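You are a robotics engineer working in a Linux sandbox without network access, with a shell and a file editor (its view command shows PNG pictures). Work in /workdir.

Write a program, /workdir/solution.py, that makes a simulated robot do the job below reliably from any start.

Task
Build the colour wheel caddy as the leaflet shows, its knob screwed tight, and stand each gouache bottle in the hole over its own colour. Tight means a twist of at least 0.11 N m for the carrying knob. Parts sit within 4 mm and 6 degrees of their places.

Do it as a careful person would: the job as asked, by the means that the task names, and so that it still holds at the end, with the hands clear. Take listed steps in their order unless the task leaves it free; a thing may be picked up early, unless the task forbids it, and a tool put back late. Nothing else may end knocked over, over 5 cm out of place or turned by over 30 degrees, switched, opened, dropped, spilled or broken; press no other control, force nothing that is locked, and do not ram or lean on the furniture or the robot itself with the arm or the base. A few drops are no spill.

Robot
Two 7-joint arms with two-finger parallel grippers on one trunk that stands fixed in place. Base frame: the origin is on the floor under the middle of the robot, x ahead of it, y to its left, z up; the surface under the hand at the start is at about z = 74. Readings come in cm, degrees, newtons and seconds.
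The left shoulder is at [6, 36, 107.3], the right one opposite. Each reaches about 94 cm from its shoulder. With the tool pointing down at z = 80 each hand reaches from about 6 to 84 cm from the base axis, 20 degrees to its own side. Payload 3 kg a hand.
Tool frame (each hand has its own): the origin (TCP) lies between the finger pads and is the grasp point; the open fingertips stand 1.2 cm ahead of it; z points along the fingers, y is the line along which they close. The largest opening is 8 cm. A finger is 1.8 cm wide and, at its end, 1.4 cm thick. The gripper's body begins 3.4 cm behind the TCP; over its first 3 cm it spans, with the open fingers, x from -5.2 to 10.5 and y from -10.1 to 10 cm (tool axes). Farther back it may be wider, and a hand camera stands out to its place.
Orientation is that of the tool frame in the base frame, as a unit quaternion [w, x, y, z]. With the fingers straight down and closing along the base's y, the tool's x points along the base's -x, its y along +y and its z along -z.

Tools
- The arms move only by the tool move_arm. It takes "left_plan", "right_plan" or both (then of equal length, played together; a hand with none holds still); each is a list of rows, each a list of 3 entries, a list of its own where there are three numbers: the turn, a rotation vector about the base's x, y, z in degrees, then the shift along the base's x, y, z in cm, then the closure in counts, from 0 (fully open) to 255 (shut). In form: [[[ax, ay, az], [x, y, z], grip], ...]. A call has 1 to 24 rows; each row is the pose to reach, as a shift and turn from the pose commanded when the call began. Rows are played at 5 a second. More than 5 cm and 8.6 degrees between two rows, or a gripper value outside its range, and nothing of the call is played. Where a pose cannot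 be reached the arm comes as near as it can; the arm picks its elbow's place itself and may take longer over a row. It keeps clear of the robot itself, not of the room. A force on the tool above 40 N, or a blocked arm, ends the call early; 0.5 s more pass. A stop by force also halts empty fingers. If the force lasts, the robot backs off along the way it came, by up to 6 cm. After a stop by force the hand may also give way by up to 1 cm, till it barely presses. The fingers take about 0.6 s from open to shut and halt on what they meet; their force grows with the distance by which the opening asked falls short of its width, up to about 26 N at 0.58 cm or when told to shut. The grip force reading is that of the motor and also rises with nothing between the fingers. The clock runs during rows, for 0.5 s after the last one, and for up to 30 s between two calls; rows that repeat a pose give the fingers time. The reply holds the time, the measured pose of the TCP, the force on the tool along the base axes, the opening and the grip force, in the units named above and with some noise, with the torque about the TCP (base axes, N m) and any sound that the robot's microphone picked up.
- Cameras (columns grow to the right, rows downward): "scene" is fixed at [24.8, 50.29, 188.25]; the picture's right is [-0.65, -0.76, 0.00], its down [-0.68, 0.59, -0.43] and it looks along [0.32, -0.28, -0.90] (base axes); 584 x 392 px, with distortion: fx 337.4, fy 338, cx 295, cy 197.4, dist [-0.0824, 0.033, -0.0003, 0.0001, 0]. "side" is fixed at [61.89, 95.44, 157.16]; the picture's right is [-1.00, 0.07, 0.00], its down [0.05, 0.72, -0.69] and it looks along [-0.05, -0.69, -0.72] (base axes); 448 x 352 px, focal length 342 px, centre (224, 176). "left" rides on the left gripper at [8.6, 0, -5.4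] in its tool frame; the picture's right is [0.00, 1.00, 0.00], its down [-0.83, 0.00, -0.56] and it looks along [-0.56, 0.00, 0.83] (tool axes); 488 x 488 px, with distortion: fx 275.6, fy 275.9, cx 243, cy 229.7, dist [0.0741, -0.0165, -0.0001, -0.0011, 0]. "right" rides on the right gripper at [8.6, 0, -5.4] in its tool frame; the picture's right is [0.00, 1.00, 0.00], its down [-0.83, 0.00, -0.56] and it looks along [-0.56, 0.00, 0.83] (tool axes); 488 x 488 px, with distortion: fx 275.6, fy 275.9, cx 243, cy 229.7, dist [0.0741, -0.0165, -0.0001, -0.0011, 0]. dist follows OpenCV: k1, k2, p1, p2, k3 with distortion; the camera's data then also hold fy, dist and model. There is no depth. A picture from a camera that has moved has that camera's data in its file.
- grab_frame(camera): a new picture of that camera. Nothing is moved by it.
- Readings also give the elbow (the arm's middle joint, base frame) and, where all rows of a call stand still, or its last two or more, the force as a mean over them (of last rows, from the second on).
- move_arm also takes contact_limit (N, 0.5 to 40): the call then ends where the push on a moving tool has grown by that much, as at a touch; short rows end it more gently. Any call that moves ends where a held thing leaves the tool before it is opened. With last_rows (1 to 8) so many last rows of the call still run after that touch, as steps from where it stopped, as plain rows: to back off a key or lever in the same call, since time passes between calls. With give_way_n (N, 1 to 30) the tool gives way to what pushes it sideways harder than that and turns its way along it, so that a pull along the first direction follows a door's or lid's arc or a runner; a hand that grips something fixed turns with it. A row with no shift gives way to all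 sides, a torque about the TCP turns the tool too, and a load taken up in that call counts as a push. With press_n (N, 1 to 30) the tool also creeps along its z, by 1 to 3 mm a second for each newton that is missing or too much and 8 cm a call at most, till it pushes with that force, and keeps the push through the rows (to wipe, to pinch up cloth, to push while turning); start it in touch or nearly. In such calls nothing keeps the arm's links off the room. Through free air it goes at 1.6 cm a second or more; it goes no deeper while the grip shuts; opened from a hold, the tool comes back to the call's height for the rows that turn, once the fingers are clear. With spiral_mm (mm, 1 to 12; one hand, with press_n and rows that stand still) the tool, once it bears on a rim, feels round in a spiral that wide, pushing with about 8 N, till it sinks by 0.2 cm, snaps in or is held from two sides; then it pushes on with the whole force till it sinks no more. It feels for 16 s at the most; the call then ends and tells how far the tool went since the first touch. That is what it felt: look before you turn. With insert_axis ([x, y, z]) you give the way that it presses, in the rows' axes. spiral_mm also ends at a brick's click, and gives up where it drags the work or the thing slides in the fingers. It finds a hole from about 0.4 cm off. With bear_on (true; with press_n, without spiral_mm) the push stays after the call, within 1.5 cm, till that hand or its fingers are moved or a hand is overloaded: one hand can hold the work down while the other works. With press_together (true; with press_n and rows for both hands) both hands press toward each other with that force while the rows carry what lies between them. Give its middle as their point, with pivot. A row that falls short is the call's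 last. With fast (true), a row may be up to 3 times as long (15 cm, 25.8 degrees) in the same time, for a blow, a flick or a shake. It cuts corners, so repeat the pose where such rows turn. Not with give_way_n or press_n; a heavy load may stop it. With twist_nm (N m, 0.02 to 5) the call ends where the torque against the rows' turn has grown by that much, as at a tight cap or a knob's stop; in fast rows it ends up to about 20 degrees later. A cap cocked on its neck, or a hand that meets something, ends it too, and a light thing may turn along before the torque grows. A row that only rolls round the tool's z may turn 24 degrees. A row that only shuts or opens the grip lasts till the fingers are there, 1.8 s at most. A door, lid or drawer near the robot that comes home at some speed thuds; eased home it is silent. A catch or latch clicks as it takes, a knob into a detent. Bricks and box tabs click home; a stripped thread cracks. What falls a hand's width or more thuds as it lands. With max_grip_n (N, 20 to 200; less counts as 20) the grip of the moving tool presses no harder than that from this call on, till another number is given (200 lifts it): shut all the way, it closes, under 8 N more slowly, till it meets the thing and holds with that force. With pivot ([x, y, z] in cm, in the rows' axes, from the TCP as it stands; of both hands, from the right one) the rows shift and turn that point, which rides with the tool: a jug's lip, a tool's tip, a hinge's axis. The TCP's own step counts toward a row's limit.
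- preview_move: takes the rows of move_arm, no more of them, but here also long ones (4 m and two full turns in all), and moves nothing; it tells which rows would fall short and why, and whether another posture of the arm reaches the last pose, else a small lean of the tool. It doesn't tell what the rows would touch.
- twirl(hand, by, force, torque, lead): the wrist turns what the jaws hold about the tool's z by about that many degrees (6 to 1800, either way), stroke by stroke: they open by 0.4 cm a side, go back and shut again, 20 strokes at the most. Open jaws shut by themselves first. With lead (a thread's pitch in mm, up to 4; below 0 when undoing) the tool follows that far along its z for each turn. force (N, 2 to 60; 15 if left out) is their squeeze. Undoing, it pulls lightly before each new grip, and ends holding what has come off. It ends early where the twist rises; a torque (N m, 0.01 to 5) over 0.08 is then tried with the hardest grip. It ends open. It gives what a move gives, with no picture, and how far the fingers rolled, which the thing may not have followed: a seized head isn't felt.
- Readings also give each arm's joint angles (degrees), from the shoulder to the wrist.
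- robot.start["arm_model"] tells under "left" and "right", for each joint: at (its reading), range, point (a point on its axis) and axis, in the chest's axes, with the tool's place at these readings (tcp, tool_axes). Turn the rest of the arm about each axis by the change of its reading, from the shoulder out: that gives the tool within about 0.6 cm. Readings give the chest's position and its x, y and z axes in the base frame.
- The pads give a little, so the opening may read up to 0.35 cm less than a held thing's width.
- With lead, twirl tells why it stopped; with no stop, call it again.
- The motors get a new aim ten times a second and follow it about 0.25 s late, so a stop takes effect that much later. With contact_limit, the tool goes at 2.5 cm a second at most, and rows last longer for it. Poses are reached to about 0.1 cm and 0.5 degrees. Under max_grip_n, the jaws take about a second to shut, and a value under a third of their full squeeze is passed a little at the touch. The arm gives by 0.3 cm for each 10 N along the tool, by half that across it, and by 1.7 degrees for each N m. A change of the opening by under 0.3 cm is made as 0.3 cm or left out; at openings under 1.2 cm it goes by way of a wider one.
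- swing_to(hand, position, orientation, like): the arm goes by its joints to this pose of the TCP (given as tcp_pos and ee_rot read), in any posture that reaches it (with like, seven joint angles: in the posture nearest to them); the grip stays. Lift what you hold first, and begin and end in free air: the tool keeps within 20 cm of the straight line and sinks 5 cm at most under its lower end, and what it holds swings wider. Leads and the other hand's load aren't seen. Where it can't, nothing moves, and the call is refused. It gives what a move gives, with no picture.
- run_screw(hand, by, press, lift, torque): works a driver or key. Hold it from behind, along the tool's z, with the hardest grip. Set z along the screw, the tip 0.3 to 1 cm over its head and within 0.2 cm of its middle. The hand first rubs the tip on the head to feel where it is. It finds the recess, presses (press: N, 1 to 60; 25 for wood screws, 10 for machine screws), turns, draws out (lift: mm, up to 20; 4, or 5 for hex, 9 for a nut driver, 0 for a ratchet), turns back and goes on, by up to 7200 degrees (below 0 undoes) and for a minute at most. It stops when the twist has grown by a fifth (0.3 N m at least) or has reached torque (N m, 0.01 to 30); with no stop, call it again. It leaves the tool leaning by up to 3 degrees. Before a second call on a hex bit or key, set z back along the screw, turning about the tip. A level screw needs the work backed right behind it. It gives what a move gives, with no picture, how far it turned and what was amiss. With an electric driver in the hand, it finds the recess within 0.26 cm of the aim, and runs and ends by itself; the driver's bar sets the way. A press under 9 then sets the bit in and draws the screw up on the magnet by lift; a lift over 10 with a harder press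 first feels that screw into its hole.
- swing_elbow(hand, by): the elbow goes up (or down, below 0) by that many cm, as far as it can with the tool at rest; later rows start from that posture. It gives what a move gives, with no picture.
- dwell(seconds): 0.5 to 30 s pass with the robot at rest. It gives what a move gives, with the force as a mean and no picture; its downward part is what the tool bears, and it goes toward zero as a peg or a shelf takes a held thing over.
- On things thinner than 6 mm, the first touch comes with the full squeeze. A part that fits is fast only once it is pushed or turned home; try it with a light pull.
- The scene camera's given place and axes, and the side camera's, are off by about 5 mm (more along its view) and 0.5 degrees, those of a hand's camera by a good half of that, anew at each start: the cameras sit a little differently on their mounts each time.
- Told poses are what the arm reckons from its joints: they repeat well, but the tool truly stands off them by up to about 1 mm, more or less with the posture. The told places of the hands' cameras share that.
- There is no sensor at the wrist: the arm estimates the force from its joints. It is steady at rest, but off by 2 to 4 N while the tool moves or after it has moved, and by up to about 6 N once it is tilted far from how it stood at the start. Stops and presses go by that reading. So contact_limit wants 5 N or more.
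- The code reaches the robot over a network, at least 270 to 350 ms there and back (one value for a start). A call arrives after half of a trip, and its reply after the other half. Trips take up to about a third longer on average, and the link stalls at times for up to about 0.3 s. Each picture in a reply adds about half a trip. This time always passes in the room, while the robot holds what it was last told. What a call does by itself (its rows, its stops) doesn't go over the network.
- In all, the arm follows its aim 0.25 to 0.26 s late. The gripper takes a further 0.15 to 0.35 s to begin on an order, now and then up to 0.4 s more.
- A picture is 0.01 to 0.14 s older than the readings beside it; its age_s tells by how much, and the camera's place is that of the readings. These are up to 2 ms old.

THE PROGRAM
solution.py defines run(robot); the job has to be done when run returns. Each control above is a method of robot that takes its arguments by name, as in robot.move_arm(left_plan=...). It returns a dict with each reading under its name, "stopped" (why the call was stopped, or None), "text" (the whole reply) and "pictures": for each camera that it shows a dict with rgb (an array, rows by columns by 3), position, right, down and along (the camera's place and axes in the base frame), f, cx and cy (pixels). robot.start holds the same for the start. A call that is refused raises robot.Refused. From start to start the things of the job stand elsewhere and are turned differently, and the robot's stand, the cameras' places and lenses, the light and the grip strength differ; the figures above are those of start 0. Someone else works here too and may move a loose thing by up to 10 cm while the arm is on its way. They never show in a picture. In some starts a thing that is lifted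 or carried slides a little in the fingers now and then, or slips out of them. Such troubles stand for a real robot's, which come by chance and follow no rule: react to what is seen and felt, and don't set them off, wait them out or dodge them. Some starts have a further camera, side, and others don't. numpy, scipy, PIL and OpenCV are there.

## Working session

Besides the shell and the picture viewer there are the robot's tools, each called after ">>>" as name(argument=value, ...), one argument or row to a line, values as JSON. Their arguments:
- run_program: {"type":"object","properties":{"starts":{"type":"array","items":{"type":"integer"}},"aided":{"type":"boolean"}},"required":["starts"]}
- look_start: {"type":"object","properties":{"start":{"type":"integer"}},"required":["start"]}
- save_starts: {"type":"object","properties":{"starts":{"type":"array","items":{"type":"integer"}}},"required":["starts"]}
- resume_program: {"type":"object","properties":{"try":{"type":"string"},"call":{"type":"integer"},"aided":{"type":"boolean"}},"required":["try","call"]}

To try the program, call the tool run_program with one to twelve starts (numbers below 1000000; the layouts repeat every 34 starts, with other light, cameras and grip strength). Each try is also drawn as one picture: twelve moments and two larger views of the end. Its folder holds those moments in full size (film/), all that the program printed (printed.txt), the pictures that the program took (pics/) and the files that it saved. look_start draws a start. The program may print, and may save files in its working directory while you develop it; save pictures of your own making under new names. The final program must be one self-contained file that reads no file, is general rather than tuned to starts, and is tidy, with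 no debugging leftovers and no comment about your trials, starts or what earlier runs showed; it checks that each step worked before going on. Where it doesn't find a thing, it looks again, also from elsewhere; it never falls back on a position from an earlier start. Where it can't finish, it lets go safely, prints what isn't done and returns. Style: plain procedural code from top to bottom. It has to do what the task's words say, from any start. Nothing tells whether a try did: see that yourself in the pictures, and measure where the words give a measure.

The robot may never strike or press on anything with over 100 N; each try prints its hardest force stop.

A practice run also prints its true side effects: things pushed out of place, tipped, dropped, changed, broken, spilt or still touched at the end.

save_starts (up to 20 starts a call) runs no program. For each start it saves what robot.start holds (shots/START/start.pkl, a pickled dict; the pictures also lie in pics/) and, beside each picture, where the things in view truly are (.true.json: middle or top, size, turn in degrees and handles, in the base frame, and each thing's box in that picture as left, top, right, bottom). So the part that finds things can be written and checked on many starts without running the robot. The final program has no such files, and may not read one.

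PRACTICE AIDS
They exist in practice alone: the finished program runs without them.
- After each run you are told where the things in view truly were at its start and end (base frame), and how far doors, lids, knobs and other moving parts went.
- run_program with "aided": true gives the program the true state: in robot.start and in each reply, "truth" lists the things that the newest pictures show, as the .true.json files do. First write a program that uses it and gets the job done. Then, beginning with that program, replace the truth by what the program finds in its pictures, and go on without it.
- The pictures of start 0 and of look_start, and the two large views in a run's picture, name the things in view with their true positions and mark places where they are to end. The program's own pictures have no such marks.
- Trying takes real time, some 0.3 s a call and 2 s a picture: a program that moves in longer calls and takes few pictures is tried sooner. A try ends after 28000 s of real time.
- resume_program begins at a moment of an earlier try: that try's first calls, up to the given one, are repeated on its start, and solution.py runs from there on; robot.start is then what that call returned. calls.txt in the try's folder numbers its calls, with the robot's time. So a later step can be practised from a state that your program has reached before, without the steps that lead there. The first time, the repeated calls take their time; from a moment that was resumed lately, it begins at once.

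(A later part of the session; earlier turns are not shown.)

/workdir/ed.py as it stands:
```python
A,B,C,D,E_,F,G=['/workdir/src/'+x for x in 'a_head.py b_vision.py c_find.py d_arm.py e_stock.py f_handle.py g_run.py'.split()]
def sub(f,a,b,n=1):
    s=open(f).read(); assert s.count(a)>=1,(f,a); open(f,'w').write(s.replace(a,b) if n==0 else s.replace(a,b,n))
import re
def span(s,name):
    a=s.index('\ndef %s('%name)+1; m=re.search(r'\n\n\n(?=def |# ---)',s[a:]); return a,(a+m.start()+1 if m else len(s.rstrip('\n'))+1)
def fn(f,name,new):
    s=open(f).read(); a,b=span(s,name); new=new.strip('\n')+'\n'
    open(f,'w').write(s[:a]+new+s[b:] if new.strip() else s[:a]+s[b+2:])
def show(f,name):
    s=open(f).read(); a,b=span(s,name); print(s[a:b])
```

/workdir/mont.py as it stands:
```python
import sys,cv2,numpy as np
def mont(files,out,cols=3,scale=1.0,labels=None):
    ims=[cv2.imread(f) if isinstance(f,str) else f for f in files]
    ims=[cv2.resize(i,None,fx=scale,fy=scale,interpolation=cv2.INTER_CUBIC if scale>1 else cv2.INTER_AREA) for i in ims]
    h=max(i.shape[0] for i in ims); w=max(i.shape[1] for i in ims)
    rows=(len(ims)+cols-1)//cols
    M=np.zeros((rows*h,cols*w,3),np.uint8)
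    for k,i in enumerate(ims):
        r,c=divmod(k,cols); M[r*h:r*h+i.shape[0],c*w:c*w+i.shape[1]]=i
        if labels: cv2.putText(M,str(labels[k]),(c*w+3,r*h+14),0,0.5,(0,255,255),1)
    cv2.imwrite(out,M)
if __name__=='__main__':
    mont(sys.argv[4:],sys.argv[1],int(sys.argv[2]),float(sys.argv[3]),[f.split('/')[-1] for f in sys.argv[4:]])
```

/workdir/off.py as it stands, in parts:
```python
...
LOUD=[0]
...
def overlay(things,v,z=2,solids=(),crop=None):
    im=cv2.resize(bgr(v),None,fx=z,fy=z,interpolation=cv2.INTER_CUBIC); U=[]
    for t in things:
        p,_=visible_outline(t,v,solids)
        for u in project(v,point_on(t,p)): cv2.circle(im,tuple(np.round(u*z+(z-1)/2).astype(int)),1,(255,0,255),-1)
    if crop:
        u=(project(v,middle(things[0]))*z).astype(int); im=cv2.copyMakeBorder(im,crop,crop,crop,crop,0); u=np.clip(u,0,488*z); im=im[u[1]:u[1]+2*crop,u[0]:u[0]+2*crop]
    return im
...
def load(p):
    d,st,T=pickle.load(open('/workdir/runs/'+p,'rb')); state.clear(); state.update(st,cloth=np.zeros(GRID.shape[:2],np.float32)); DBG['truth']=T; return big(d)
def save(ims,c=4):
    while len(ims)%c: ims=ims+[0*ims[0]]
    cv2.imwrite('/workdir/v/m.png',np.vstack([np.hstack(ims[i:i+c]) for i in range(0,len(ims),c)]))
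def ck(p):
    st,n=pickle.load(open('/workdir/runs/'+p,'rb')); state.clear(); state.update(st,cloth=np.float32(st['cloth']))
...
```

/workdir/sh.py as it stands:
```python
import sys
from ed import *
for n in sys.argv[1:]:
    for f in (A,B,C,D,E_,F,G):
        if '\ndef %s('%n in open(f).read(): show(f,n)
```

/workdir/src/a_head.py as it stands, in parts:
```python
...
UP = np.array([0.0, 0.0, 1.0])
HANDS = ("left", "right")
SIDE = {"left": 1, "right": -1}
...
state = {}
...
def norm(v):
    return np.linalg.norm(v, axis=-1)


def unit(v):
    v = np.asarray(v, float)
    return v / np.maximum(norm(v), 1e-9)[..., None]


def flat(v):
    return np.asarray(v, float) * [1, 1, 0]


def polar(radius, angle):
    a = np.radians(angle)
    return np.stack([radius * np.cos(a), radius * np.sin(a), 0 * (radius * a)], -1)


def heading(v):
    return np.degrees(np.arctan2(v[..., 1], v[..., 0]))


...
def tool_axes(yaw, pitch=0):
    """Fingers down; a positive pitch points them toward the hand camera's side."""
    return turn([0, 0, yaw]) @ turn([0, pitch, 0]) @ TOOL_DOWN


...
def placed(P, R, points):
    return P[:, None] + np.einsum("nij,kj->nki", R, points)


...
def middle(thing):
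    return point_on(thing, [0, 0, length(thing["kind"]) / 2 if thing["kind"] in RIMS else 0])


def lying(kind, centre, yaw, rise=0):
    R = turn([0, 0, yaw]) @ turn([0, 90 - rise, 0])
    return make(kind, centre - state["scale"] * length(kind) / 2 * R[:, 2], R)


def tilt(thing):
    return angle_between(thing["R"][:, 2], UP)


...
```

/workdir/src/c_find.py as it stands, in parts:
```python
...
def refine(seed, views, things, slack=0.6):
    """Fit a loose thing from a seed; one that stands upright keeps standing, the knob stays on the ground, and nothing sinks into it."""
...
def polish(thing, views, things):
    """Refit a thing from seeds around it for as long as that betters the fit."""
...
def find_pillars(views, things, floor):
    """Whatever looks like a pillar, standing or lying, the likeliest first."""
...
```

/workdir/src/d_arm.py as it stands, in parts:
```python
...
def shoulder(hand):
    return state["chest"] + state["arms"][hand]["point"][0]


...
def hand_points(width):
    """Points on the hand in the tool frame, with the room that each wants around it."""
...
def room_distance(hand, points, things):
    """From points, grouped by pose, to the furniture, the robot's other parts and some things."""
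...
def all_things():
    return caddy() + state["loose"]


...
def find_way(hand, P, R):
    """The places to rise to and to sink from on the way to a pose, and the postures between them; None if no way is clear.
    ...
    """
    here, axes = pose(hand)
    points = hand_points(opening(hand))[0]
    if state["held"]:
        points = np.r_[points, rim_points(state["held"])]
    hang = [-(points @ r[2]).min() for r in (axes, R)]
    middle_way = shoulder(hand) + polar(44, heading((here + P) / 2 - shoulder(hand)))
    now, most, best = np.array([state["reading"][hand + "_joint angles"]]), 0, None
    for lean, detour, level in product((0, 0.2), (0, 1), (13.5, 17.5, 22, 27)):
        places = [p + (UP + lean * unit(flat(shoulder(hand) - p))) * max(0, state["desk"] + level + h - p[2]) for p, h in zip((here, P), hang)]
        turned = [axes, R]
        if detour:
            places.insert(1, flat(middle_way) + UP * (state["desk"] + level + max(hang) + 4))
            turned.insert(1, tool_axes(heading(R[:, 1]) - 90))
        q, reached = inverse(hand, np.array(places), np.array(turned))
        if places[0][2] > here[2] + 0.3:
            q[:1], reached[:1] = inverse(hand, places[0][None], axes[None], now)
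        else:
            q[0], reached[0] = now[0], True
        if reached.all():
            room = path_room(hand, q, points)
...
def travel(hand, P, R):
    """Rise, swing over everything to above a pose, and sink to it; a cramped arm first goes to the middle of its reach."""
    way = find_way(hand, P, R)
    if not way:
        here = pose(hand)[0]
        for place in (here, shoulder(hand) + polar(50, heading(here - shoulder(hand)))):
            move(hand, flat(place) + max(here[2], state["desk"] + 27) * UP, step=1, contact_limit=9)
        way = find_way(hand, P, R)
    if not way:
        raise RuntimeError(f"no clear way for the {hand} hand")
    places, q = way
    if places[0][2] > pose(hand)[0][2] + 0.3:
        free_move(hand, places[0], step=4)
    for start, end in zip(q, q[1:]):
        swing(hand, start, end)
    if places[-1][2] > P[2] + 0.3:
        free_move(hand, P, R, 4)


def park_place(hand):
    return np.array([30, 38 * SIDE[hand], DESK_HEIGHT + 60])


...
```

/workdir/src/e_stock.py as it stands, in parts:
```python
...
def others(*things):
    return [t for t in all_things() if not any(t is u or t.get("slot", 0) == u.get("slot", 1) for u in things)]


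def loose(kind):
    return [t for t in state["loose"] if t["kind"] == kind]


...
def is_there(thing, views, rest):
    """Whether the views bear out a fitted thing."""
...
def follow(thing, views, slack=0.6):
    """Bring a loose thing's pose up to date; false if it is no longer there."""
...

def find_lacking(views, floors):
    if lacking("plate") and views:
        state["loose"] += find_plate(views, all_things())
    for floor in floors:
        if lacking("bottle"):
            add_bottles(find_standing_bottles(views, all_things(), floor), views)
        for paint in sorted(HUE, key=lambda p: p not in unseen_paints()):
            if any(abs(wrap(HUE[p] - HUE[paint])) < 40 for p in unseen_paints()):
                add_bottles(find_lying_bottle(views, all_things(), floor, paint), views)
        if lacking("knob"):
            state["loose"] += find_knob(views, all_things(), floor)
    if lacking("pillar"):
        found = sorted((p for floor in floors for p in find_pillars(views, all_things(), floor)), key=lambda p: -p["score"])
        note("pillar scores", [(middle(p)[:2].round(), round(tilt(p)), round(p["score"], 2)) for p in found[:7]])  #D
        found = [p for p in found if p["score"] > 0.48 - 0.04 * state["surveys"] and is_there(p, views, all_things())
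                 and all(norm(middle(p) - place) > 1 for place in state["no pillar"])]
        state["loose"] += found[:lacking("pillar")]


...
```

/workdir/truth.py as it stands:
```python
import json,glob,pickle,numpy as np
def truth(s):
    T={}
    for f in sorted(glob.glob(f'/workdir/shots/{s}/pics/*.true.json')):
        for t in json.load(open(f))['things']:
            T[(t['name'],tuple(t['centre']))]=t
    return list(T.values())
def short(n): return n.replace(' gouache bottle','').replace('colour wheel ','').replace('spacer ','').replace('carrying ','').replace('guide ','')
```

View /workdir/runs/062_start272/film.png

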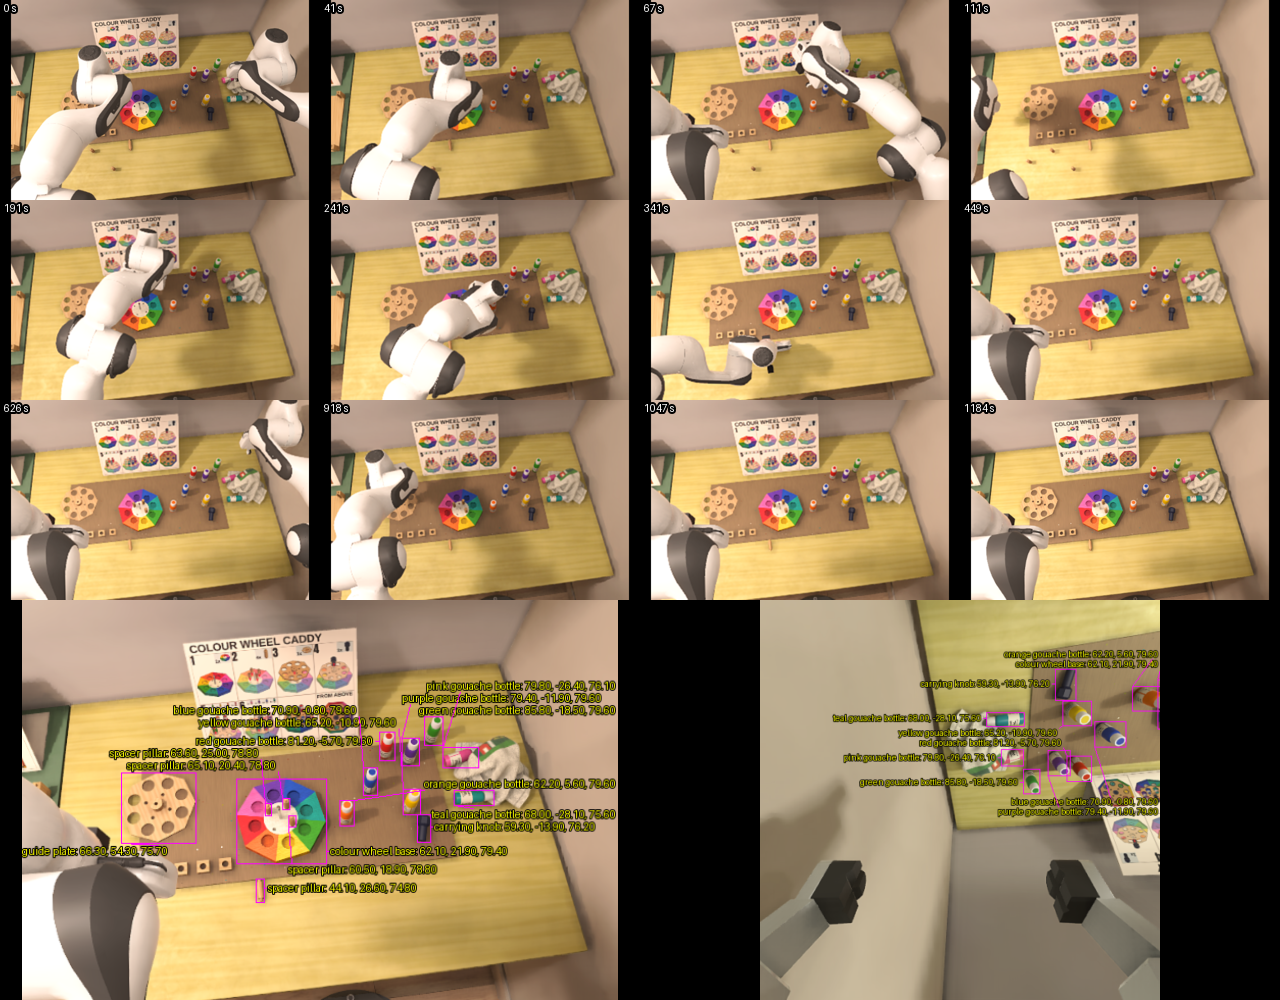

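```bash
cd /workdir && grep -E "pillar scores|stock pillar|follow pillar" runs/062_start272/log.txt | cut -c1-400; awk '($1>=388 && $1<=398) || $1>=522' runs/062_start272/log.txt | grep -v -E "stock|follow" | cut -c1-220; python3 sh.py find_pillars refine
```

```text
 236 t 416.3 r 358 pillar scores [(([44., 27.]), 89, (0.49)), (([ 67., -41.]), 92, (0.45)), (([ 71., -43.]), 0, (0.4)), (([49., 46.]), 0, (0.38)), (([ 69., -44.]), 89, (0.38)), (([55., 22.]), 82, (0.37)), (([50., 41.]), 0, (0.33))]
 236 t 416.3 r 358 stock pillar None 0 [44.03 27.03 74.78] tilt 89 score 0.49 TRUE[spacer e[-0.07  0.43 -0.02] tilt 89.5/90]
 244 t 461.8 r 385 follow pillar None [44.   27.04 74.74] moved [-0.02  0.   -0.04] tilt 92.2 score 0.42 TRUE[spacer e[-0.1   0.44 -0.06] tilt 92.2/90]
 244 t 461.8 r 396 pillar scores [(([44., 27.]), 89, (0.56)), (([61., 10.]), 0, (0.35)), (([46., 26.]), 0, (0.18)), (([47., 23.]), 91, (0.18)), (([51., 40.]), 0, (0.17)), (([43., 27.]), 0, (0.16)), (([49., 35.]), 0, (0.15))]
 282 t 528.2 r 505 pillar scores [(([44., 27.]), 92, (0.5)), (([64., 20.]), 0, (0.41)), (([59., 20.]), 0, (0.37)), (([61., 18.]), 0, (0.35)), (([71., 54.]), 92, (0.34)), (([50., 35.]), 0, (0.32)), (([62., 60.]), 0, (0.32))]
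 282 t 528.2 r 505 stock pillar None 0 [63.9  20.04 79.71] tilt 0 score 0.41 TRUE[spacer e[-1.2  -0.36  0.91] tilt 0.0/0]
 289 t 575.8 r 534 follow pillar None [63.87 20.09 79.43] moved [-0.04  0.05 -0.28] tilt 0.0 score 0.23 TRUE[spacer e[-1.23 -0.31  0.63] tilt 0.0/0]
 289 t 575.8 r 539 pillar scores [(([79., -6.]), 0, (0.42)), (([52., 34.]), 0, (0.35)), (([48., 35.]), 88, (0.28)), (([50., 21.]), 91, (0.25)), (([47., 41.]), 89, (0.25)), (([53., 37.]), 0, (0.24)), (([55., 32.]), 0, (0.16))]
 331 t 638.2 r 645 pillar scores [(([44., 26.]), 90, (0.53)), (([57., 27.]), 91, (0.52)), (([60., 19.]), 0, (0.39)), (([72., 55.]), 87, (0.38)), (([ 79., -21.]), 0, (0.35)), (([ 68., -43.]), 90, (0.33)), (([63., 24.]), 0, (0.3))]
 373 t 730.6 r 759 pillar scores [(([ 60., -15.]), 90, (0.49)), (([44., 27.]), 92, (0.47)), (([ 67., -41.]), 87, (0.46)), (([ 72., -43.]), 0, (0.37)), (([49., 46.]), 0, (0.37)), (([ 69., -44.]), 89, (0.36)), (([56., 23.]), 91, (0.3))]
 373 t 730.6 r 759 stock pillar None 0 [ 67.31 -41.24  74.74] tilt 87 score 0.46 TRUE[spacer e[  6.81 -60.14  -4.06] tilt 87.5/0]
 383 t 777.5 r 787 follow pillar None [ 66.95 -40.82  75.06] moved [-0.36  0.42  0.32] tilt 88.8 score 0.42 TRUE[spacer e[  6.45 -59.72  -3.74] tilt 88.8/0]
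 383 t 777.5 r 796 pillar scores [(([ 68., -41.]), 0, (0.37)), (([ 69., -44.]), 88, (0.35)), (([ 62., -22.]), 92, (0.32)), (([ 78., -41.]), 0, (0.31)), (([ 76., -42.]), 0, (0.3)), (([ 72., -27.]), 0, (0.29)), (([ 65., -34.]), 0, (0.23))]
 383 t 777.5 r 796 stock pillar None 0 [ 67.73 -41.43  76.73] tilt 0 score 0.37 TRUE[spacer e[  7.23 -60.33  -2.07] tilt 0.0/0]
 392 t 804.7 r 813 follow pillar None [ 67.78 -41.46  76.8 ] moved [ 0.05 -0.03  0.07] tilt 0.0 score 0.28 TRUE[spacer e[  7.28 -60.36  -2.  ] tilt 0.0/0]
 392 t 804.7 r 822 pillar scores [(([ 67., -41.]), 89, (0.45)), (([ 87., -33.]), 0, (0.36)), (([ 70., -44.]), 91, (0.34)), (([ 67., -32.]), 91, (0.32)), (([ 62., -22.]), 92, (0.31)), (([ 67., -35.]), 0, (0.3)), (([ 60., -17.]), 90, (0.29))]
 406 t 848.0 r 852 follow pillar None [41.87  0.01 76.88] moved [-0.13  0.01  0.  ] tilt 0.0 score 0.05 TRUE[spacer e[-18.63 -18.89  -1.92] tilt 0.0/0]
 422 t 881.3 r 877 follow pillar None [42.09  0.02 76.97] moved [0.09 0.02 0.09] tilt 0.0 score 0.05 TRUE[spacer e[-18.41 -18.88  -1.83] tilt 0.0/0]
 422 t 881.3 r 918 pillar scores [(([55., 22.]), 91, (0.61)), (([67., 50.]), 88, (0.5)), (([44., 26.]), 96, (0.48)), (([77., -3.]), 0, (0.46)), (([62., 48.]), 88, (0.46)), (([64., 50.]), 0, (0.42)), (([71., 49.]), 87, (0.42))]
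 422 t 881.3 r 918 stock pillar None 0 [67.27 50.38 75.8 ] tilt 88 score 0.50 TRUE[spacer e[ 3.67 25.38 -3.  ] tilt 88.5/0]
 428 t 927.1 r 946 follow pillar None [67.65 49.29 76.06] moved [ 0.38 -1.09  0.26] tilt 86.5 score 0.19 TRUE[spacer e[ 4.05 24.29 -2.74] tilt 86.5/0]
 428 t 927.1 r 949 pillar scores [(([47., 47.]), 91, (0.4)), (([53., 34.]), 0, (0.3)), (([47., 40.]), 90, (0.25)), (([48., 35.]), 87, (0.2)), (([53., 50.]), 0, (0.18)), (([52., 45.]), 0, (0.17)), (([65., 35.]), 90, (0.15))]
 428 t 927.1 r 949 stock pillar None 0 [46.78 47.23 75.26] tilt 91 score 0.40 TRUE[spacer e[ 2.68 20.63  0.46] tilt 91.4/90]
 434 t 947.0 r 964 follow pillar None [48.55 47.38 75.43] moved [1.77 0.15 0.17] tilt 90.0 score 0.26 TRUE[spacer e[ 4.45 20.78  0.63] tilt 90.0/90]
 434 t 947.0 r 971 pillar scores [(([44., 27.]), 90, (0.58)), (([49., 42.]), 0, (0.25)), (([56., 55.]), 0, (0.23)), (([61., 46.]), 0, (0.22)), (([48., 49.]), 0, (0.2)), (([49., 45.]), 0, (0.2)), (([50., 47.]), 0, (0.19))]
 475 t1013.3 r1078 pillar scores [(([44., 27.]), 91, (0.53)), (([56., 28.]), 91, (0.43)), (([72., 55.]), 85, (0.35)), (([ 67., -42.]), 97, (0.34)), (([63., 25.]), 0, (0.34)), (([59., 20.]), 0, (0.33)), (([ 58., -16.]), 87, (0.31))]
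 517 t1108.6 r1194 pillar scores [(([44., 27.]), 93, (0.48)), (([ 69., -44.]), 89, (0.38)), (([49., 46.]), 0, (0.37)), (([71., 54.]), 88, (0.32)), (([ 59., -15.]), 93, (0.32)), (([50., 41.]), 0, (0.32)), (([62., 25.]), 0, (0.31))]
 517 t1108.6 r1194 stock pillar None 0 [ 68.64 -43.58  74.87] tilt 89 score 0.38 TRUE[spacer e[  8.14 -62.48  -3.93] tilt 89.0/0]
 524 t1152.0 r1218 follow pillar None [ 68.46 -43.65  74.9 ] moved [-0.17 -0.07  0.03] tilt 88.9 score 0.36 TRUE[spacer e[  7.96 -62.55  -3.9 ] tilt 88.9/0]
 524 t1152.0 r1228 pillar scores [(([ 67., -41.]), 94, (0.41)), (([ 67., -37.]), 88, (0.39)), (([ 76., -24.]), 92, (0.37)), (([ 71., -20.]), 0, (0.26)), (([ 76., -19.]), 0, (0.22)), (([ 80., -20.]), 0, (0.22)), (([ 70., -23.]), 0, (0.22))]
 524 t1152.0 r1228 stock pillar None 0 [ 66.86 -37.48  74.61] tilt 88 score 0.39 TRUE[spacer e[  6.36 -56.38  -4.19] tilt 87.7/0]
 388 t 798.1 r 808 swing_to {'hand': 'right'} r [63.06, -33.39, 94.81] F [0.0, -2.1, -3.0] w 8.0  
 389 t 798.1 r 809 look right
 389 t 798.1 r 809 travel right [ 67.73 -35.2   88.06] level 13.5 detour 0 lean 0 room 1.3 q [  5.  24.  -0. 110. -26.  51. -68.]
 390 t 803.5 r 812 swing_to {'hand': 'right'} r [67.77, -35.22, 91.47] F [1.8, 0.2, -1.8] w 8.0  
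 391 t 804.7 r 812 move_arm {} r [67.68, -35.12, 88.09] F [-0.1, -0.5, -1.6] w 8.0  
 392 t 804.7 r 813 look right
 392 t 804.7 r 822 pillar scores [(([ 67., -41.]), 89, (0.45)), (([ 87., -33.]), 0, (0.36)), (([ 70., -44.]), 91, (0.34)), (([ 67., -32.]), 91, (0.32)), (([ 62., -22.]), 92, (0.31)), (([ 67., -35.]), 0, (0.3)), (([ 60., 
 392 t 804.7 r 822 CHECKPOINT ['pillar 4']
 392 t 804.7 r 822 travel TIGHT right [ 30. -38. 134.] room 0.0
 393 t 820.3 r 830 move_arm {'contact_limit': 9} r [67.64, -35.2, 101.08] F [-0.9, 0.1, -0.7] w 8.0  
 394 t 825.8 r 833 move_arm {'contact_limit': 9} r [56.0, -35.21, 101.07] F [1.9, -0.1, -0.3] w 8.0  
 394 t 825.8 r 834 travel TIGHT right [ 30. -38. 134.] room 0.0
 394 t 825.8 r 834 MISHAP no clear way for the right hand at call 394
 394 t 825.8 r 834 CHECKPOINT ['pillar 4']
 394 t 825.8 r 834 release cost 1.63
 394 t 825.8 r 834 travel right [42.44  0.62 83.7 ] level 13.5 detour 0 lean 0 room 2.6 q [ 48.  53.  -0.  68.  -8. 128.  -7.]
 395 t 829.2 r 836 swing_to {'hand': 'right'} r [42.39, 0.71, 92.21] F [-0.6, 0.6, 1.5] w 8.0  
 396 t 830.7 r 837 move_arm {} r [42.47, 0.52, 83.78] F [-1.1, -1.1, 2.3] w 8.0  
 397 t 830.7 r 837 look right
 397 t 830.7 r 837 hold pillar same 0.01 TRUE[spacer e[-18.49 -18.96   3.06] tilt 0.2/0]
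 397 t 830.7 r 840 hold pillar  0.01 [ 0.   -0.01 -0.  ] turn [-0.    0.18 -0.  ] score 0.04/0.46 gain -0.46/-0.47 TRUE[spacer e[-18.49 -18.96   3.06] tilt 0.2/0]
 398 t 835.3 r 842 move_arm {'contact_limit': 7} r [42.43, 0.65, 81.66] F [-3.3, 0.3, 2.0] w 8.0  
 522 t1147.7 r1215 look left
 522 t1147.7 r1215 travel left [ 45.54 -30.24  97.47] level 13.5 detour 0 lean 0 room 2.8 q [ 60.  34.  -0.  95. -51.  24.  72.]
 523 t1152.0 r1217 swing_to {'hand': 'left'} l [45.5, -30.19, 97.42] F [1.2, -0.8, 1.9] w 8.0  
 524 t1152.0 r1218 look left
 524 t1152.0 r1228 pillar scores [(([ 67., -41.]), 94, (0.41)), (([ 67., -37.]), 88, (0.39)), (([ 76., -24.]), 92, (0.37)), (([ 71., -20.]), 0, (0.26)), (([ 76., -19.]), 0, (0.22)), (([ 80., -20.]), 0, (0.22)), (([ 70., 
 524 t1152.0 r1228 CHECKPOINT ['pillar 4']
 524 t1152.0 r1228 travel left [ 30.  38. 134.] level 13.5 detour 0 lean 0 room 2.8 q [ -5. -49.   0. 120.   0. 109.  -5.]
 525 t1165.5 r1234 swing_to {'hand': 'left'}  
 525 t1165.5 r1235 travel TIGHT right [ 64.92 -34.11  92.59] room 0.0
 526 t1166.8 r1235 move_arm {'contact_limit': 9}  
 527 t1177.6 r1241 move_arm {'contact_limit': 9} r [54.05, -39.88, 133.99] F [-1.4, 3.3, -2.0] w 8.0 STOP stopped in row 23 (right hand): the force on the tool changed by as much as was asked; the commanded pose now lies
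 527 t1177.6 r1242 travel TIGHT right [ 64.92 -34.11  92.59] room 0.0
 527 t1177.6 r1242 MISHAP no clear way for the right hand at call 527
 527 t1177.6 r1242 CHECKPOINT ['pillar 4']
 527 t1177.6 r1242 travel TIGHT right [ 52.71 -37.56  99.68] room 0.0
 528 t1179.1 r1243 move_arm {'contact_limit': 9} r [54.06, -39.88, 133.99] F [-1.45, 3.31, -1.84] w 8.0  
 529 t1180.6 r1244 move_arm {'contact_limit': 9} r [54.49, -39.85, 134.04] F [-0.5, 4.8, -0.8] w 8.0 STOP stopped in row 2 (right hand): the force on the tool changed by as much as was asked; the commanded pose now lies 
 529 t1180.6 r1244 travel TIGHT right [ 52.71 -37.56  99.68] room 0.0
 529 t1180.6 r1244 MISHAP no clear way for the right hand at call 529
 529 t1180.6 r1244 CHECKPOINT ['pillar 4']
 529 t1180.6 r1244 travel TIGHT right [ 30. -38. 134.] room 0.0
 530 t1182.1 r1245 move_arm {'contact_limit': 9} r [54.49, -39.86, 134.02] F [-0.79, 6.03, -0.25] w 8.0  
 531 t1183.7 r1246 move_arm {'contact_limit': 9} r [55.44, -39.79, 134.14] F [0.2, 1.5, -1.3] w 8.0 STOP stopped in row 2 (right hand): the force on the tool changed by as much as was asked; the commanded pose now lies o
 531 t1183.7 r1246 travel TIGHT right [ 30. -38. 134.] room 0.0
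def find_pillars(views, things, floor):
    """Whatever looks like a pillar, standing or lying, the likeliest first."""
    scale, level, free = state["scale"], floor.min(), free_floor(floor, things, 0.7)
    sides, trust = np.zeros((2,) + GRID.shape[:2], np.float32), np.full(GRID.shape[:2], 0.1)
    for view in views:
        cells = view_window(view)
        points = GRID[cells] + (level + 3) * UP
        across = np.cross(UP, unit(flat(points - camera(view)[0])))
        slices = [plan_view(view, level + z, cells) for z in (1.9, 2.7, 3.5, 4.3)]
        weight = np.min([w for _, w in slices], axis=0)
        strength = np.zeros(GRID.shape[:2], np.float32)
        strength[cells] = (np.mean([edges(image) for image, _ in slices], axis=0) * np.exp(-2j * np.radians(heading(across)))).real
        for k, side in enumerate((-1, 1)):
            sides[k][cells] += weight * on_grid(strength, points + side * 0.75 * scale * across)
        trust[cells] += weight
    wood = [blur(paint_field(views, level + z, "wood"), 0.4) for z in (4.9, 1.2)]
    cues = [sides.mean(0) / trust, ring_response(views, floor, 4.8, [0.75]), ring_response(views, floor, 5.6, [0.33])]
    standing = np.cbrt(np.prod(np.maximum(cues, 0), axis=0)) * wood[0]
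    seeds = [make("pillar", place) for _, place, _ in peaks(lambda R: standing, [0], 18, 0.8, free)]
    holders = holder_distance(GRID + state["board"]["c"][2] * UP)
    bare = np.where(holders > 0, free_floor(floor, things, 0.3), np.inf)
    field = sum(fuse(views, z + 0.75 * scale, edges) * (bare == z) for z in np.unique(floor[np.isfinite(floor)]))
    flanks = [line([-1.9, y, 0], [1.9, y, 0], 16) for y in (-0.78, 0.78)]
    beyond, onward = (np.concatenate(p) for p in zip(*(line([3.6 * k, y, 0], [5.6 * k, y, 0], 8) for k in (-1, 1) for y in (-0.7, 0.7))))

    def lies(R):
        both = np.minimum(*(edge_response(field, scale * points @ R.T, tangents @ R.T) for points, tangents in flanks))
        return (both - np.maximum(edge_response(field, beyond @ R.T, onward @ R.T), 0)) * wood[1]

    spots = peaks(lies, np.arange(0, 180, 10), 14, 0.9, np.where(holders > 0.3, free, np.inf))
    seeds += [lying("pillar", place + 0.75 * scale * UP, yaw) for _, place, yaw in spots]
    fits, found = sorted((refine(seed, views, things, 0.4) for seed in seeds), key=lambda t: -t["score"]), []
    for pillar in sorted((polish(t, views, things) if t["score"] > 0.2 else t for t in fits), key=lambda t: -t["score"]):
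        if pillar["seen"] > 60 and all(norm(middle(pillar) - middle(other)) > 2.5 for other in found):
            found.append(pillar)
    return found

def refine(seed, views, things, slack=0.6):
    """Fit a loose thing from a seed; one that stands upright keeps standing, the knob stays on the ground, and nothing sinks into it."""
    views = nearest_views(views, middle(seed), 6)
    if not views:
        return dict(seed, score=0.0, seen=0)
    twist = 8 if abs(seed["R"][2, 2]) < 0.999 else [1, 1, 5] if seed["kind"] == "plate" else 0
    reach = slack * views[0]["f"][0] / norm(camera(views[0])[0] - middle(seed))
    reaches = [r for r in (reach, 0.7 * reach, 0.45 * reach, 0.25 * reach) if r > 2.5] + [2.5, 2, 2]
    gap = seed["c"][2] - ground(seed["c"])
    if seed["kind"] == "knob" and tilt(seed) < 1 and abs(gap) < 0.35:
        seed, slack = dict(seed, c=seed["c"] - gap * UP), [slack, slack, 0]
    found = fit(seed, views, slack, twist, reaches, solids_of(things))
    centre, yaw = middle(found), heading(found["R"][:, 2])
    sunk = ground(centre + polar(1, np.arange(4) * 90.0)).min() + girth(found["kind"]) - centre[2]
    if sunk < 0.25 or found["kind"] not in ("pillar", "bottle") or abs(tilt(found) - 90) > 15:
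        return found
    seeds = [dict(found, **lying(found["kind"], centre + sunk * UP + polar(aside, yaw + 90), yaw)) for aside in (-0.5, 0, 0.5)]
    return best_fit(seeds, views, [slack, slack, 0], [0, 0, 8], reaches, solids_of(things))
```

```bash
cd /workdir && cat > /tmp/p.py <<'EOF'
from ed import *
sub(D, "product((0, 0.2), (0, 1), (13.5, 17.5, 22, 27)):", "product((0, 0.2), (None, middle_way, open_place(hand)), (13.5, 17.5, 22, 27)):")
sub(D, '''        if detour:
            places.insert(1, flat(middle_way) +''', '''        if detour is not None:
            places.insert(1, flat(detour) +''')
sub(D, "for place in (here, shoulder(hand) + polar(50, heading(here - shoulder(hand)))):", "for place in (here, open_place(hand)):")
sub(D, "a cramped arm first goes to the middle of its reach.", "a cramped arm first comes out into the open.")
sub(D, '''def park_place(hand):''', '''def open_place(hand):
    return np.array([49, 16 * SIDE[hand], 0])


def park_place(hand):''')
sub(E_, '''        found = sorted((p for floor in floors for p in find_pillars(views, all_things(), floor)), key=lambda p: -p["score"])
''', '''        found = sorted((p for floor in floors for p in find_pillars(views, all_things(), floor)), key=pillar_odds, reverse=True)
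''')
sub(E_, '''        found = [p for p in found if p["score"] > 0.48 - 0.04 * state["surveys"] and is_there(p, views, all_things())
                 and all(norm(middle(p) - place) > 1 for place in state["no pillar"])]
''', '''        found = [p for p in found if pillar_odds(p) > max(0.48 - 0.04 * state["surveys"], 0.36) and is_there(p, views, all_things())]
''')
sub(E_, '''def find_lacking(views, floors):''', '''def pillar_odds(pillar):
    """The score of a fitted pillar, less for each time that one at its place came to nothing."""
    return pillar["score"] - 0.07 * sum(norm(middle(pillar) - place) < 1.2 for place in state["no pillar"])


def find_lacking(views, floors):''')
EOF
PYTHONPATH=. python3 /tmp/p.py && python3 sh.py polish best_fit fit; ls runs/062_start272/*.pkl; sed -n 60,90p off.py
```

```text
def polish(thing, views, things):
    """Refit a thing from seeds around it for as long as that betters the fit."""
    while thing["score"] < 0.68:
        along, centre = thing["R"][:, 2], middle(thing)
        if 30 < tilt(thing) < 150:
            nudges = [(0.9 * unit(flat(along)), 0), (0.5 * unit(np.cross(UP, along)), 0), (0, 13)]
        else:
            nudges = [(0.4 * thing["R"][:, 0], 0), (0.4 * thing["R"][:, 1], 0), (0.6 * along, 0)]
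        seeds = [dict(thing, c=centre + k * shift + turn(k * yaw * UP) @ (thing["c"] - centre), R=turn(k * yaw * UP) @ thing["R"])
                 for shift, yaw in nudges for k in (-1, 1)]
        best = max((refine(seed, views, things, 0.45) for seed in seeds), key=lambda t: t["score"])
        if best["score"] < thing["score"] + 0.04:
            break
        thing = best
    return thing

def best_fit(seeds, views, *how, **more):
    return max((fit(seed, views, *how, **more) for seed in seeds), key=lambda t: t["score"])

def fit(thing, views, shift, twist, reaches, solids=()):
    """Pull a thing's outline onto the edges in the views.

    shift and twist tell how far it may be off along and about the robot's axes. The result's
    "score" is the share of its outline that lies on edges.
    """
    spread, x = np.r_[np.ones(3) * shift, np.ones(3) * twist], np.zeros(6)
    free, start = np.flatnonzero(spread), middle(thing)

    def posed(x):
        spin = turn(x[3:])
        return dict(thing, c=start + x[:3] + spin @ (thing["c"] - start), R=spin @ thing["R"])

    def misses(moved, found):
        return np.concatenate([((project(v, point_on(moved, p)) - uv) * n).sum(1) for v, p, uv, n, _ in found])

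    result = dict(thing, score=0.0, seen=0)
    for reach in reaches:
        found = []
        for view in views:
            points, tangents = visible_outline(result, view, solids)
            if len(points) > 3:
                found.append((view, points, *find_edges(view, point_on(result, points), tangents @ result["R"].T, reach)))
        if not found:
            return dict(result, score=0.0, seen=0)
        strength, miss = np.concatenate([f[4] for f in found]), misses(result, found)
        J = np.stack([(misses(posed(x + 1e-3 * np.eye(6)[i]), found) - miss) * 1e3 for i in free], 1)
        prior, step = np.diag(4 / spread[free] ** 2), np.zeros(len(free))
        for _ in range(6):
            w = strength / (1 + ((miss + J @ step) / (reach / 3)) ** 2) ** 2
            step = -np.linalg.solve(J.T @ (J * w[:, None]) + prior, J.T @ (w * miss) + prior @ x[free])
        x[free] += step
        result = dict(posed(x), seen=len(miss), score=np.mean(strength * np.exp(-(miss + J @ step) ** 2)))
    return result

runs/062_start272/c_0192.pkl
runs/062_start272/c_0236.pkl
runs/062_start272/c_0244.pkl
runs/062_start272/c_0282.pkl
runs/062_start272/c_0289.pkl
runs/062_start272/c_0331.pkl
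runs/062_start272/c_0373.pkl
runs/062_start272/c_0383.pkl
runs/062_start272/c_0392.pkl
runs/062_start272/c_0394.pkl
runs/062_start272/c_0422.pkl
runs/062_start272/c_0428.pkl
runs/062_start272/c_0434.pkl
runs/062_start272/c_0475.pkl
runs/062_start272/c_0517.pkl
runs/062_start272/c_0524.pkl
runs/062_start272/c_0527.pkl
runs/062_start272/c_0529.pkl
runs/062_start272/d_inspect_0244.pkl
runs/062_start272/d_inspect_0289.pkl
runs/062_start272/d_inspect_0383.pkl
runs/062_start272/d_inspect_0392.pkl
runs/062_start272/d_inspect_0428.pkl
runs/062_start272/d_inspect_0434.pkl
runs/062_start272/d_inspect_0524.pkl
runs/062_start272/d_recover_0422.pkl
    if isinstance(v,dict) and 'image' in v: return dict(v,image=np.float32(v['image']),mount=v.get('mount',CAMERA_AT))
    return type(v)(big(x) for x in v) if isinstance(v,(list,tuple)) else v
def load(p):
    d,st,T=pickle.load(open('/workdir/runs/'+p,'rb')); state.clear(); state.update(st,cloth=np.zeros(GRID.shape[:2],np.float32)); DBG['truth']=T; return big(d)
def save(ims,c=4):
    while len(ims)%c: ims=ims+[0*ims[0]]
    cv2.imwrite('/workdir/v/m.png',np.vstack([np.hstack(ims[i:i+c]) for i in range(0,len(ims),c)]))
def ck(p):
    st,n=pickle.load(open('/workdir/runs/'+p,'rb')); state.clear(); state.update(st,cloth=np.float32(st['cloth']))
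import json,os,re
def views_of(run,a,b):
    looks=[]; w={'left':8,'right':8}
    for l in open(f'/workdir/runs/{run}/log.txt'):
        for m in re.finditer(r' ([lr]) \[[^]]*\] F \[[^]]*\] w ([0-9.]+)',l): w[{'l':'left','r':'right'}[m.group(1)]]=float(m.group(2))
        if ' look ' in l: looks.append((int(l[:5]),l.split()[-1],w[l.split()[-1]]))
    pics=sorted(glob.glob(f'/workdir/runs/{run}/pics/*.png'),key=lambda f:int(os.path.basename(f).split('_')[0]))[-len(looks):]
    return [make_view(dict(json.load(open(p[:-3]+'json')),rgb=cv2.imread(p)[:,:,::-1]),h,w,np.median(state['mounts'][h],axis=0) if state.get('mounts') else CAMERA_AT) for (n,h,w),p in zip(looks,pics) if a<=n<=b]
def plan_img(V,z):
    return np.clip(fuse(V,z,lambda i,v:i),0,255).astype(np.uint8)[:,:,::-1].copy()
```

```bash
cd /workdir && cat > t84.py <<'EOF'
from off import *
ims=[]
for d in ('062_start272/d_inspect_0244.pkl','061_start272/d_inspect_0179.pkl'):
    V,t=load(d); t=min(loose('pillar'),key=lambda p:norm(middle(p)-middle(t))); rest=others(t)
    a=polish(refine(t,V,rest),V,rest); print(middle(a),tilt(a),heading(a['R'][:,2]),a['score'])
    tr=lying('pillar',np.array([44.1,26.65,74.8]),8); b=refine(tr,V,rest,0.3); print(' true seed',middle(b),tilt(b),heading(b['R'][:,2]),b['score'])
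    for s in (-.8,-.6,-.4,-.2,0,.2,.4,.6,.8):
        for sl in (0.45,0.25):
            c=refine(dict(tr,c=tr['c']+polar(s,98)),V,rest,sl); print('   ',s,sl,middle(c),'%.2f'%c['score'],end='')
        print()
    ims+=[overlay([a],v,4,crop=200) for v in V]
save(ims,3)
EOF
python3 t84.py
```

```text
[44.   27.03 74.73] 92.15175103451475 -0.14532199940302254 0.42456905632321906
 true seed [44.1  26.66 74.74] 90.53553956013862 8.36607193485882 0.5569440047821175
    -0.8 0.45 [44.24 25.99 74.87] 0.38    -0.8 0.25 [44.24 25.92 74.81] 0.38
    -0.6 0.45 [44.24 26.05 74.84] 0.40    -0.6 0.25 [44.23 26.06 74.82] 0.40
    -0.4 0.45 [44.23 26.19 74.59] 0.42    -0.4 0.25 [44.2  26.3  74.73] 0.38
    -0.2 0.45 [44.12 26.58 74.68] 0.55    -0.2 0.25 [44.13 26.58 74.69] 0.54
    0 0.45 [44.1  26.66 74.74] 0.56    0 0.25 [44.1  26.67 74.74] 0.56
    0.2 0.45 [44.1  26.67 74.74] 0.56    0.2 0.25 [44.09 26.68 74.78] 0.54
    0.4 0.45 [44.13 26.83 74.61] 0.49    0.4 0.25 [44.07 27.06 74.71] 0.39
    0.6 0.45 [44.   27.23 74.8 ] 0.35    0.6 0.25 [44.  27.2 74.8] 0.35
    0.8 0.45 [43.94 27.4  75.07] 0.36    0.8 0.25 [43.96 27.39 74.81] 0.33
[44.06 26.65 75.  ] 94.65909486018396 8.949827500598408 0.4946215516046061
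 true seed [44.09 26.74 74.75] 91.2538629743137 7.708960730071319 0.5871254487063684
    -0.8 0.45 [44.2  26.06 75.01] 0.41    -0.8 0.25 [44.25 25.85 74.81] 0.30
    -0.6 0.45 [44.2  26.14 74.72] 0.44    -0.6 0.25 [44.18 26.09 74.87] 0.39
    -0.4 0.45 [44.1  26.75 74.83] 0.57    -0.4 0.25 [44.2  26.24 74.62] 0.43
    -0.2 0.45 [44.14 26.58 74.97] 0.47    -0.2 0.25 [44.16 26.45 74.75] 0.44
    0 0.45 [44.09 26.74 74.75] 0.59    0 0.25 [44.09 26.74 74.75] 0.59
    0.2 0.45 [44.09 26.74 74.75] 0.58    0.2 0.25 [44.09 26.75 74.76] 0.58
    0.4 0.45 [44.08 27.02 74.81] 0.36    0.4 0.25 [44.08 27.02 74.8 ] 0.35
    0.6 0.45 [44.1  26.74 74.83] 0.57    0.6 0.25 [44.1  26.74 74.83] 0.57
    0.8 0.45 [43.98 27.41 74.78] 0.26    0.8 0.25 [43.99 27.46 74.77] 0.25
```

View /workdir/v/m.png

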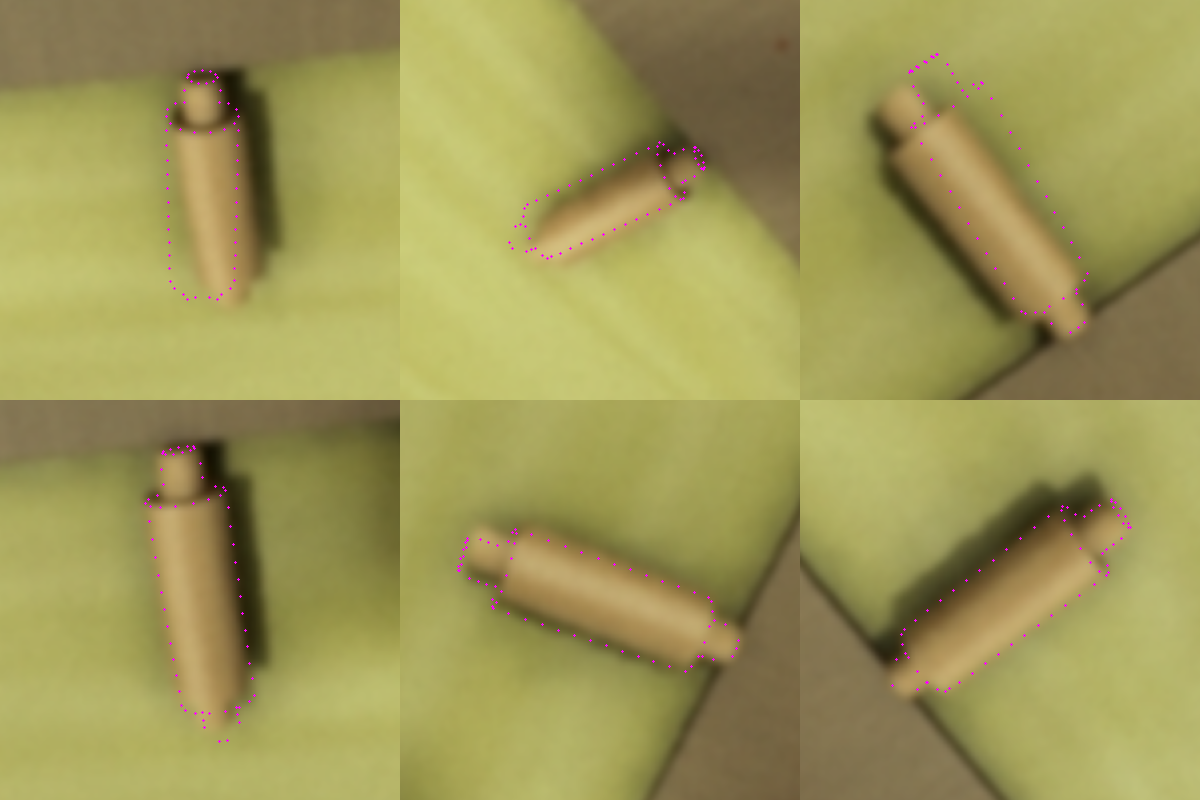

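```bash
cd /workdir && cat > /tmp/p.py <<'EOF'
from ed import *
sub(C, '''            nudges = [(0.9 * unit(flat(along)), 0), (0.5 * unit(np.cross(UP, along)), 0), (0, 13)]
''', '''            across = unit(np.cross(UP, along))
            nudges = [(0.9 * unit(flat(along)), 0), (0.5 * across, 0), (0, 13)] + [(0.4 * across, 8), (0.4 * across, -8)] * (thing["kind"] == "pillar")
''')
EOF
PYTHONPATH=. python3 /tmp/p.py && python3 t84.py | grep -v "^    "; cat > t85.py <<'EOF'
from off import *
LOUD[0]=1
for d in ('0289','0383','0392','0428','0434','0524'):
    V,t=load(f'062_start272/d_inspect_{d}.pkl'); t=min(loose('pillar'),key=lambda p:norm(middle(p)-middle(t))); follow(t,V)
ck('062_start272/c_0392.pkl'); state['held']=None
print(find_way('right',park_place('right'),tool_axes(0)))
ck('062_start272/c_0529.pkl'); state['held']=None
print(find_way('right',park_place('right'),tool_axes(0)))
print(state['desk ends'],state['board']['c'],heading(state['board']['R'][:,0]))
EOF
python3 t85.py
```

```text
[44.09 26.66 74.74] 90.91078189853336 8.25207284198132 0.5527019890628921
 true seed [44.1  26.66 74.74] 90.53553956013862 8.36607193485882 0.5569440047821175
[44.06 26.65 75.  ] 94.65909486018396 8.949827500598408 0.4946215516046061
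 true seed [44.09 26.74 74.75] 91.2538629743137 7.708960730071319 0.5871254487063684
follow pillar None [63.87 20.08 79.44] moved [-0.03  0.04 -0.27] tilt 0.0 score 0.23 TRUE[spacer e[-1.23 -0.32  0.64] tilt 0.0/0]
follow pillar None [ 67.48 -41.28  74.89] moved [ 0.17 -0.04  0.15] tilt 90.0 score 0.39 TRUE[spacer e[  6.98 -60.18  -3.91] tilt 90.0/0]
follow pillar None [ 67.78 -41.46  76.79] moved [ 0.05 -0.03  0.06] tilt 0.0 score 0.29 TRUE[spacer e[  7.28 -60.36  -2.01] tilt 0.0/0]
follow pillar None [66.25 52.73 75.53] moved [-1.02  2.35 -0.27] tilt 88.3 score 0.20 TRUE[spacer e[ 2.65 27.73 -3.27] tilt 88.3/0]
follow pillar None [48.55 47.39 75.43] moved [1.77 0.16 0.17] tilt 90.0 score 0.27 TRUE[spacer e[ 4.45 20.79  0.63] tilt 90.0/90]
follow pillar None [ 68.48 -43.67  74.91] moved [-0.15 -0.1   0.04] tilt 87.9 score 0.36 TRUE[spacer e[  7.98 -62.57  -3.89] tilt 87.9/0]
travel right [ 30. -38. 134.] level 13.5 detour [ 49 -16   0] lean 0 room 0.8 q [ -5. -49.   0. 120.  -0. 109.  -5.]
([array([ 67.68, -35.12,  88.92]), array([ 49.  , -16.  ,  92.92]), array([ 30., -38., 134.])], array([[  4.82,  26.42,   0.01, 110.43, -27.06,  47.94, -66.11],
       [ 24.94,   0.47,   0.  , 141.61,  -0.  ,  37.92,  24.95],
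       [ -4.76, -48.74,   0.  , 119.67,  -0.  , 109.07,  -4.76]]))
travel TIGHT right [ 30. -38. 134.] room 0.0
None
[np.float64(-65.0), np.float64(74.75)] [64.65 18.78 74.68] 6.245225692977184
```

```bash
cd /workdir && cat > t86.py <<'EOF'
from off import *
out=[]
for d in sorted(glob.glob('runs/0[456]*_*')):
    fs=sorted(glob.glob(d+'/c_*.pkl'))
    if len(fs)<2: continue
    try:
        ck(fs[1][5:])
        r=[room_distance(h,placed(park_place(h)[None],tool_axes(0)[None],hand_points(8)[0]),[]).min() for h in HANDS]
        out.append((min(r),d[5:],int(d.split('start')[1])%34,np.round(r,1),np.round(state['desk ends'],1),state['board']['c'].round(1),round(heading(state['board']['R'][:,0]),1)))
    except Exception as e: pass
for o in sorted(out,key=lambda o:o[0])[:22]: print(*o[1:])
print(len(out))
EOF
python3 t86.py; python3 sh.py find_furniture
```

```text
061_start272 0 [9.  0.8] [-65.   74.8] [64.7 18.8 74.7] 6.2
062_start272 0 [9.  0.8] [-65.   74.8] [64.7 18.8 74.7] 6.2
060_start272 0 [9.  0.8] [-65.   74.8] [64.7 18.8 74.7] 6.2
050_start238 0 [9.  0.9] [-65.   74.8] [64.8 18.7 74.6] 6.2
050_start224 20 [9.  2.3] [-65.2  74.8] [72.1 18.4 74.2] 6.2
041_start224 20 [9.  2.3] [-65.2  74.8] [72.1 18.4 74.2] 6.3
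058_start258 20 [9.  2.5] [-65.8  74.8] [72.3 18.8 74.3] 6.4
041_start223 19 [9.  2.8] [-65.2  74.8] [67.6 14.8 73.8] 2.6
058_start257 19 [9.  2.9] [-65.2  74.8] [67.4 14.8 73.8] 2.6
059_start257 19 [9.  2.9] [-65.2  74.8] [67.4 14.8 73.8] 2.6
053_start230 26 [9. 3.] [-65.   61.5] [68.9 13.7 75.1] 1.4
058_start264 26 [9. 3.] [-65.2  74.8] [69.  13.9 75.1] 1.4
055_start250 12 [9.  3.6] [-65.   61.2] [65.5 12.6 75.4] 0.7
058_start209 5 [9.  3.6] [-65.   61.2] [68.8 13.8 75.2] 2.5
055_start243 5 [9.  3.8] [-65.2  61.2] [68.8 13.9 75.2] 2.5
061_start277 5 [9.  3.8] [-65.2  61.2] [68.6 13.8 75.3] 2.5
041_start216 12 [9.  3.9] [-65.2  61.2] [65.6 12.6 75.4] 0.8
061_start284 12 [9.  3.9] [-65.2  61.2] [65.6 12.6 75.5] 0.8
058_start262 24 [9.  4.1] [-65.2  61.2] [70.5  8.7 75.2] -4.5
053_start228 24 [9.  4.1] [-65.2  61.2] [70.5  8.6 75.3] -4.6
055_start248 10 [9.  5.2] [-65.5  61. ] [71.2 10.4 73.9] -0.9
061_start282 10 [9.  5.2] [-65.2  61.2] [71.2 10.2 73.8] -0.8
84
def find_furniture(views):
    """The board, the leaflet behind it, and the ends of the desk as seen from the board."""
    field = fuse(views, state["desk"] + BOARD_THICK / 2, edges)
    wide = blur(field, 0.3)
    board = state["board"] = find_board(views, wide)
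    R, behind = board["R"], (GRID - board["c"]) @ board["R"][:, 0] > state["scale"] * BOARD_HALF[0] + 0.8
    foot, ends = line([0, -LEAFLET_HALF, 0], [0, LEAFLET_HALF, 0], 100), patch(-0.2, 0.3, -27, 27)
    ends, face = ends[np.abs(ends[:, 1]) > LEAFLET_HALF + 0.5], patch(0, 6, -LEAFLET_HALF, LEAFLET_HALF)
    response = (edge_response(wide, foot[0] @ R.T, foot[1] @ R.T) - 0.5 * respond(np.abs(wide), ends @ R.T, 1 / len(ends))
                + respond(np.abs(wide), face @ R.T, 1 / len(face)) - respond(np.abs(wide), -face @ R.T, 0.3 / len(face)))
    _, place, _ = peaks(lambda R: response, [0], 1, 1, np.where(behind, state["desk"], np.inf))[0]
    leaflet = make("leaflet", place, R @ turn([0, LEAFLET_LEAN, 0]))
    state["leaflet"] = fit(leaflet, views, [1, 2, 0], [0, 3, 1], (12, 8, 4, 2))
    across = np.float32((-field * np.exp(-2j * np.radians(heading(R[:, 0])))).real)
    offsets, ends = np.arange(BOARD_HALF[1] + 8, 75, 0.25), []
    for side in (-1, 1):
        lines = board["c"] + np.arange(-35, 15)[:, None, None] * R[:, 0] + side * offsets[:, None] * R[:, 1]
        strength = np.percentile(on_grid(cv2.dilate(across, np.ones((3, 3))), lines), 45, axis=0)
        ends.append(side * offsets[np.argmax(np.r_[strength[:-1], 1] > 0.4)])
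    state["desk ends"] = ends
```

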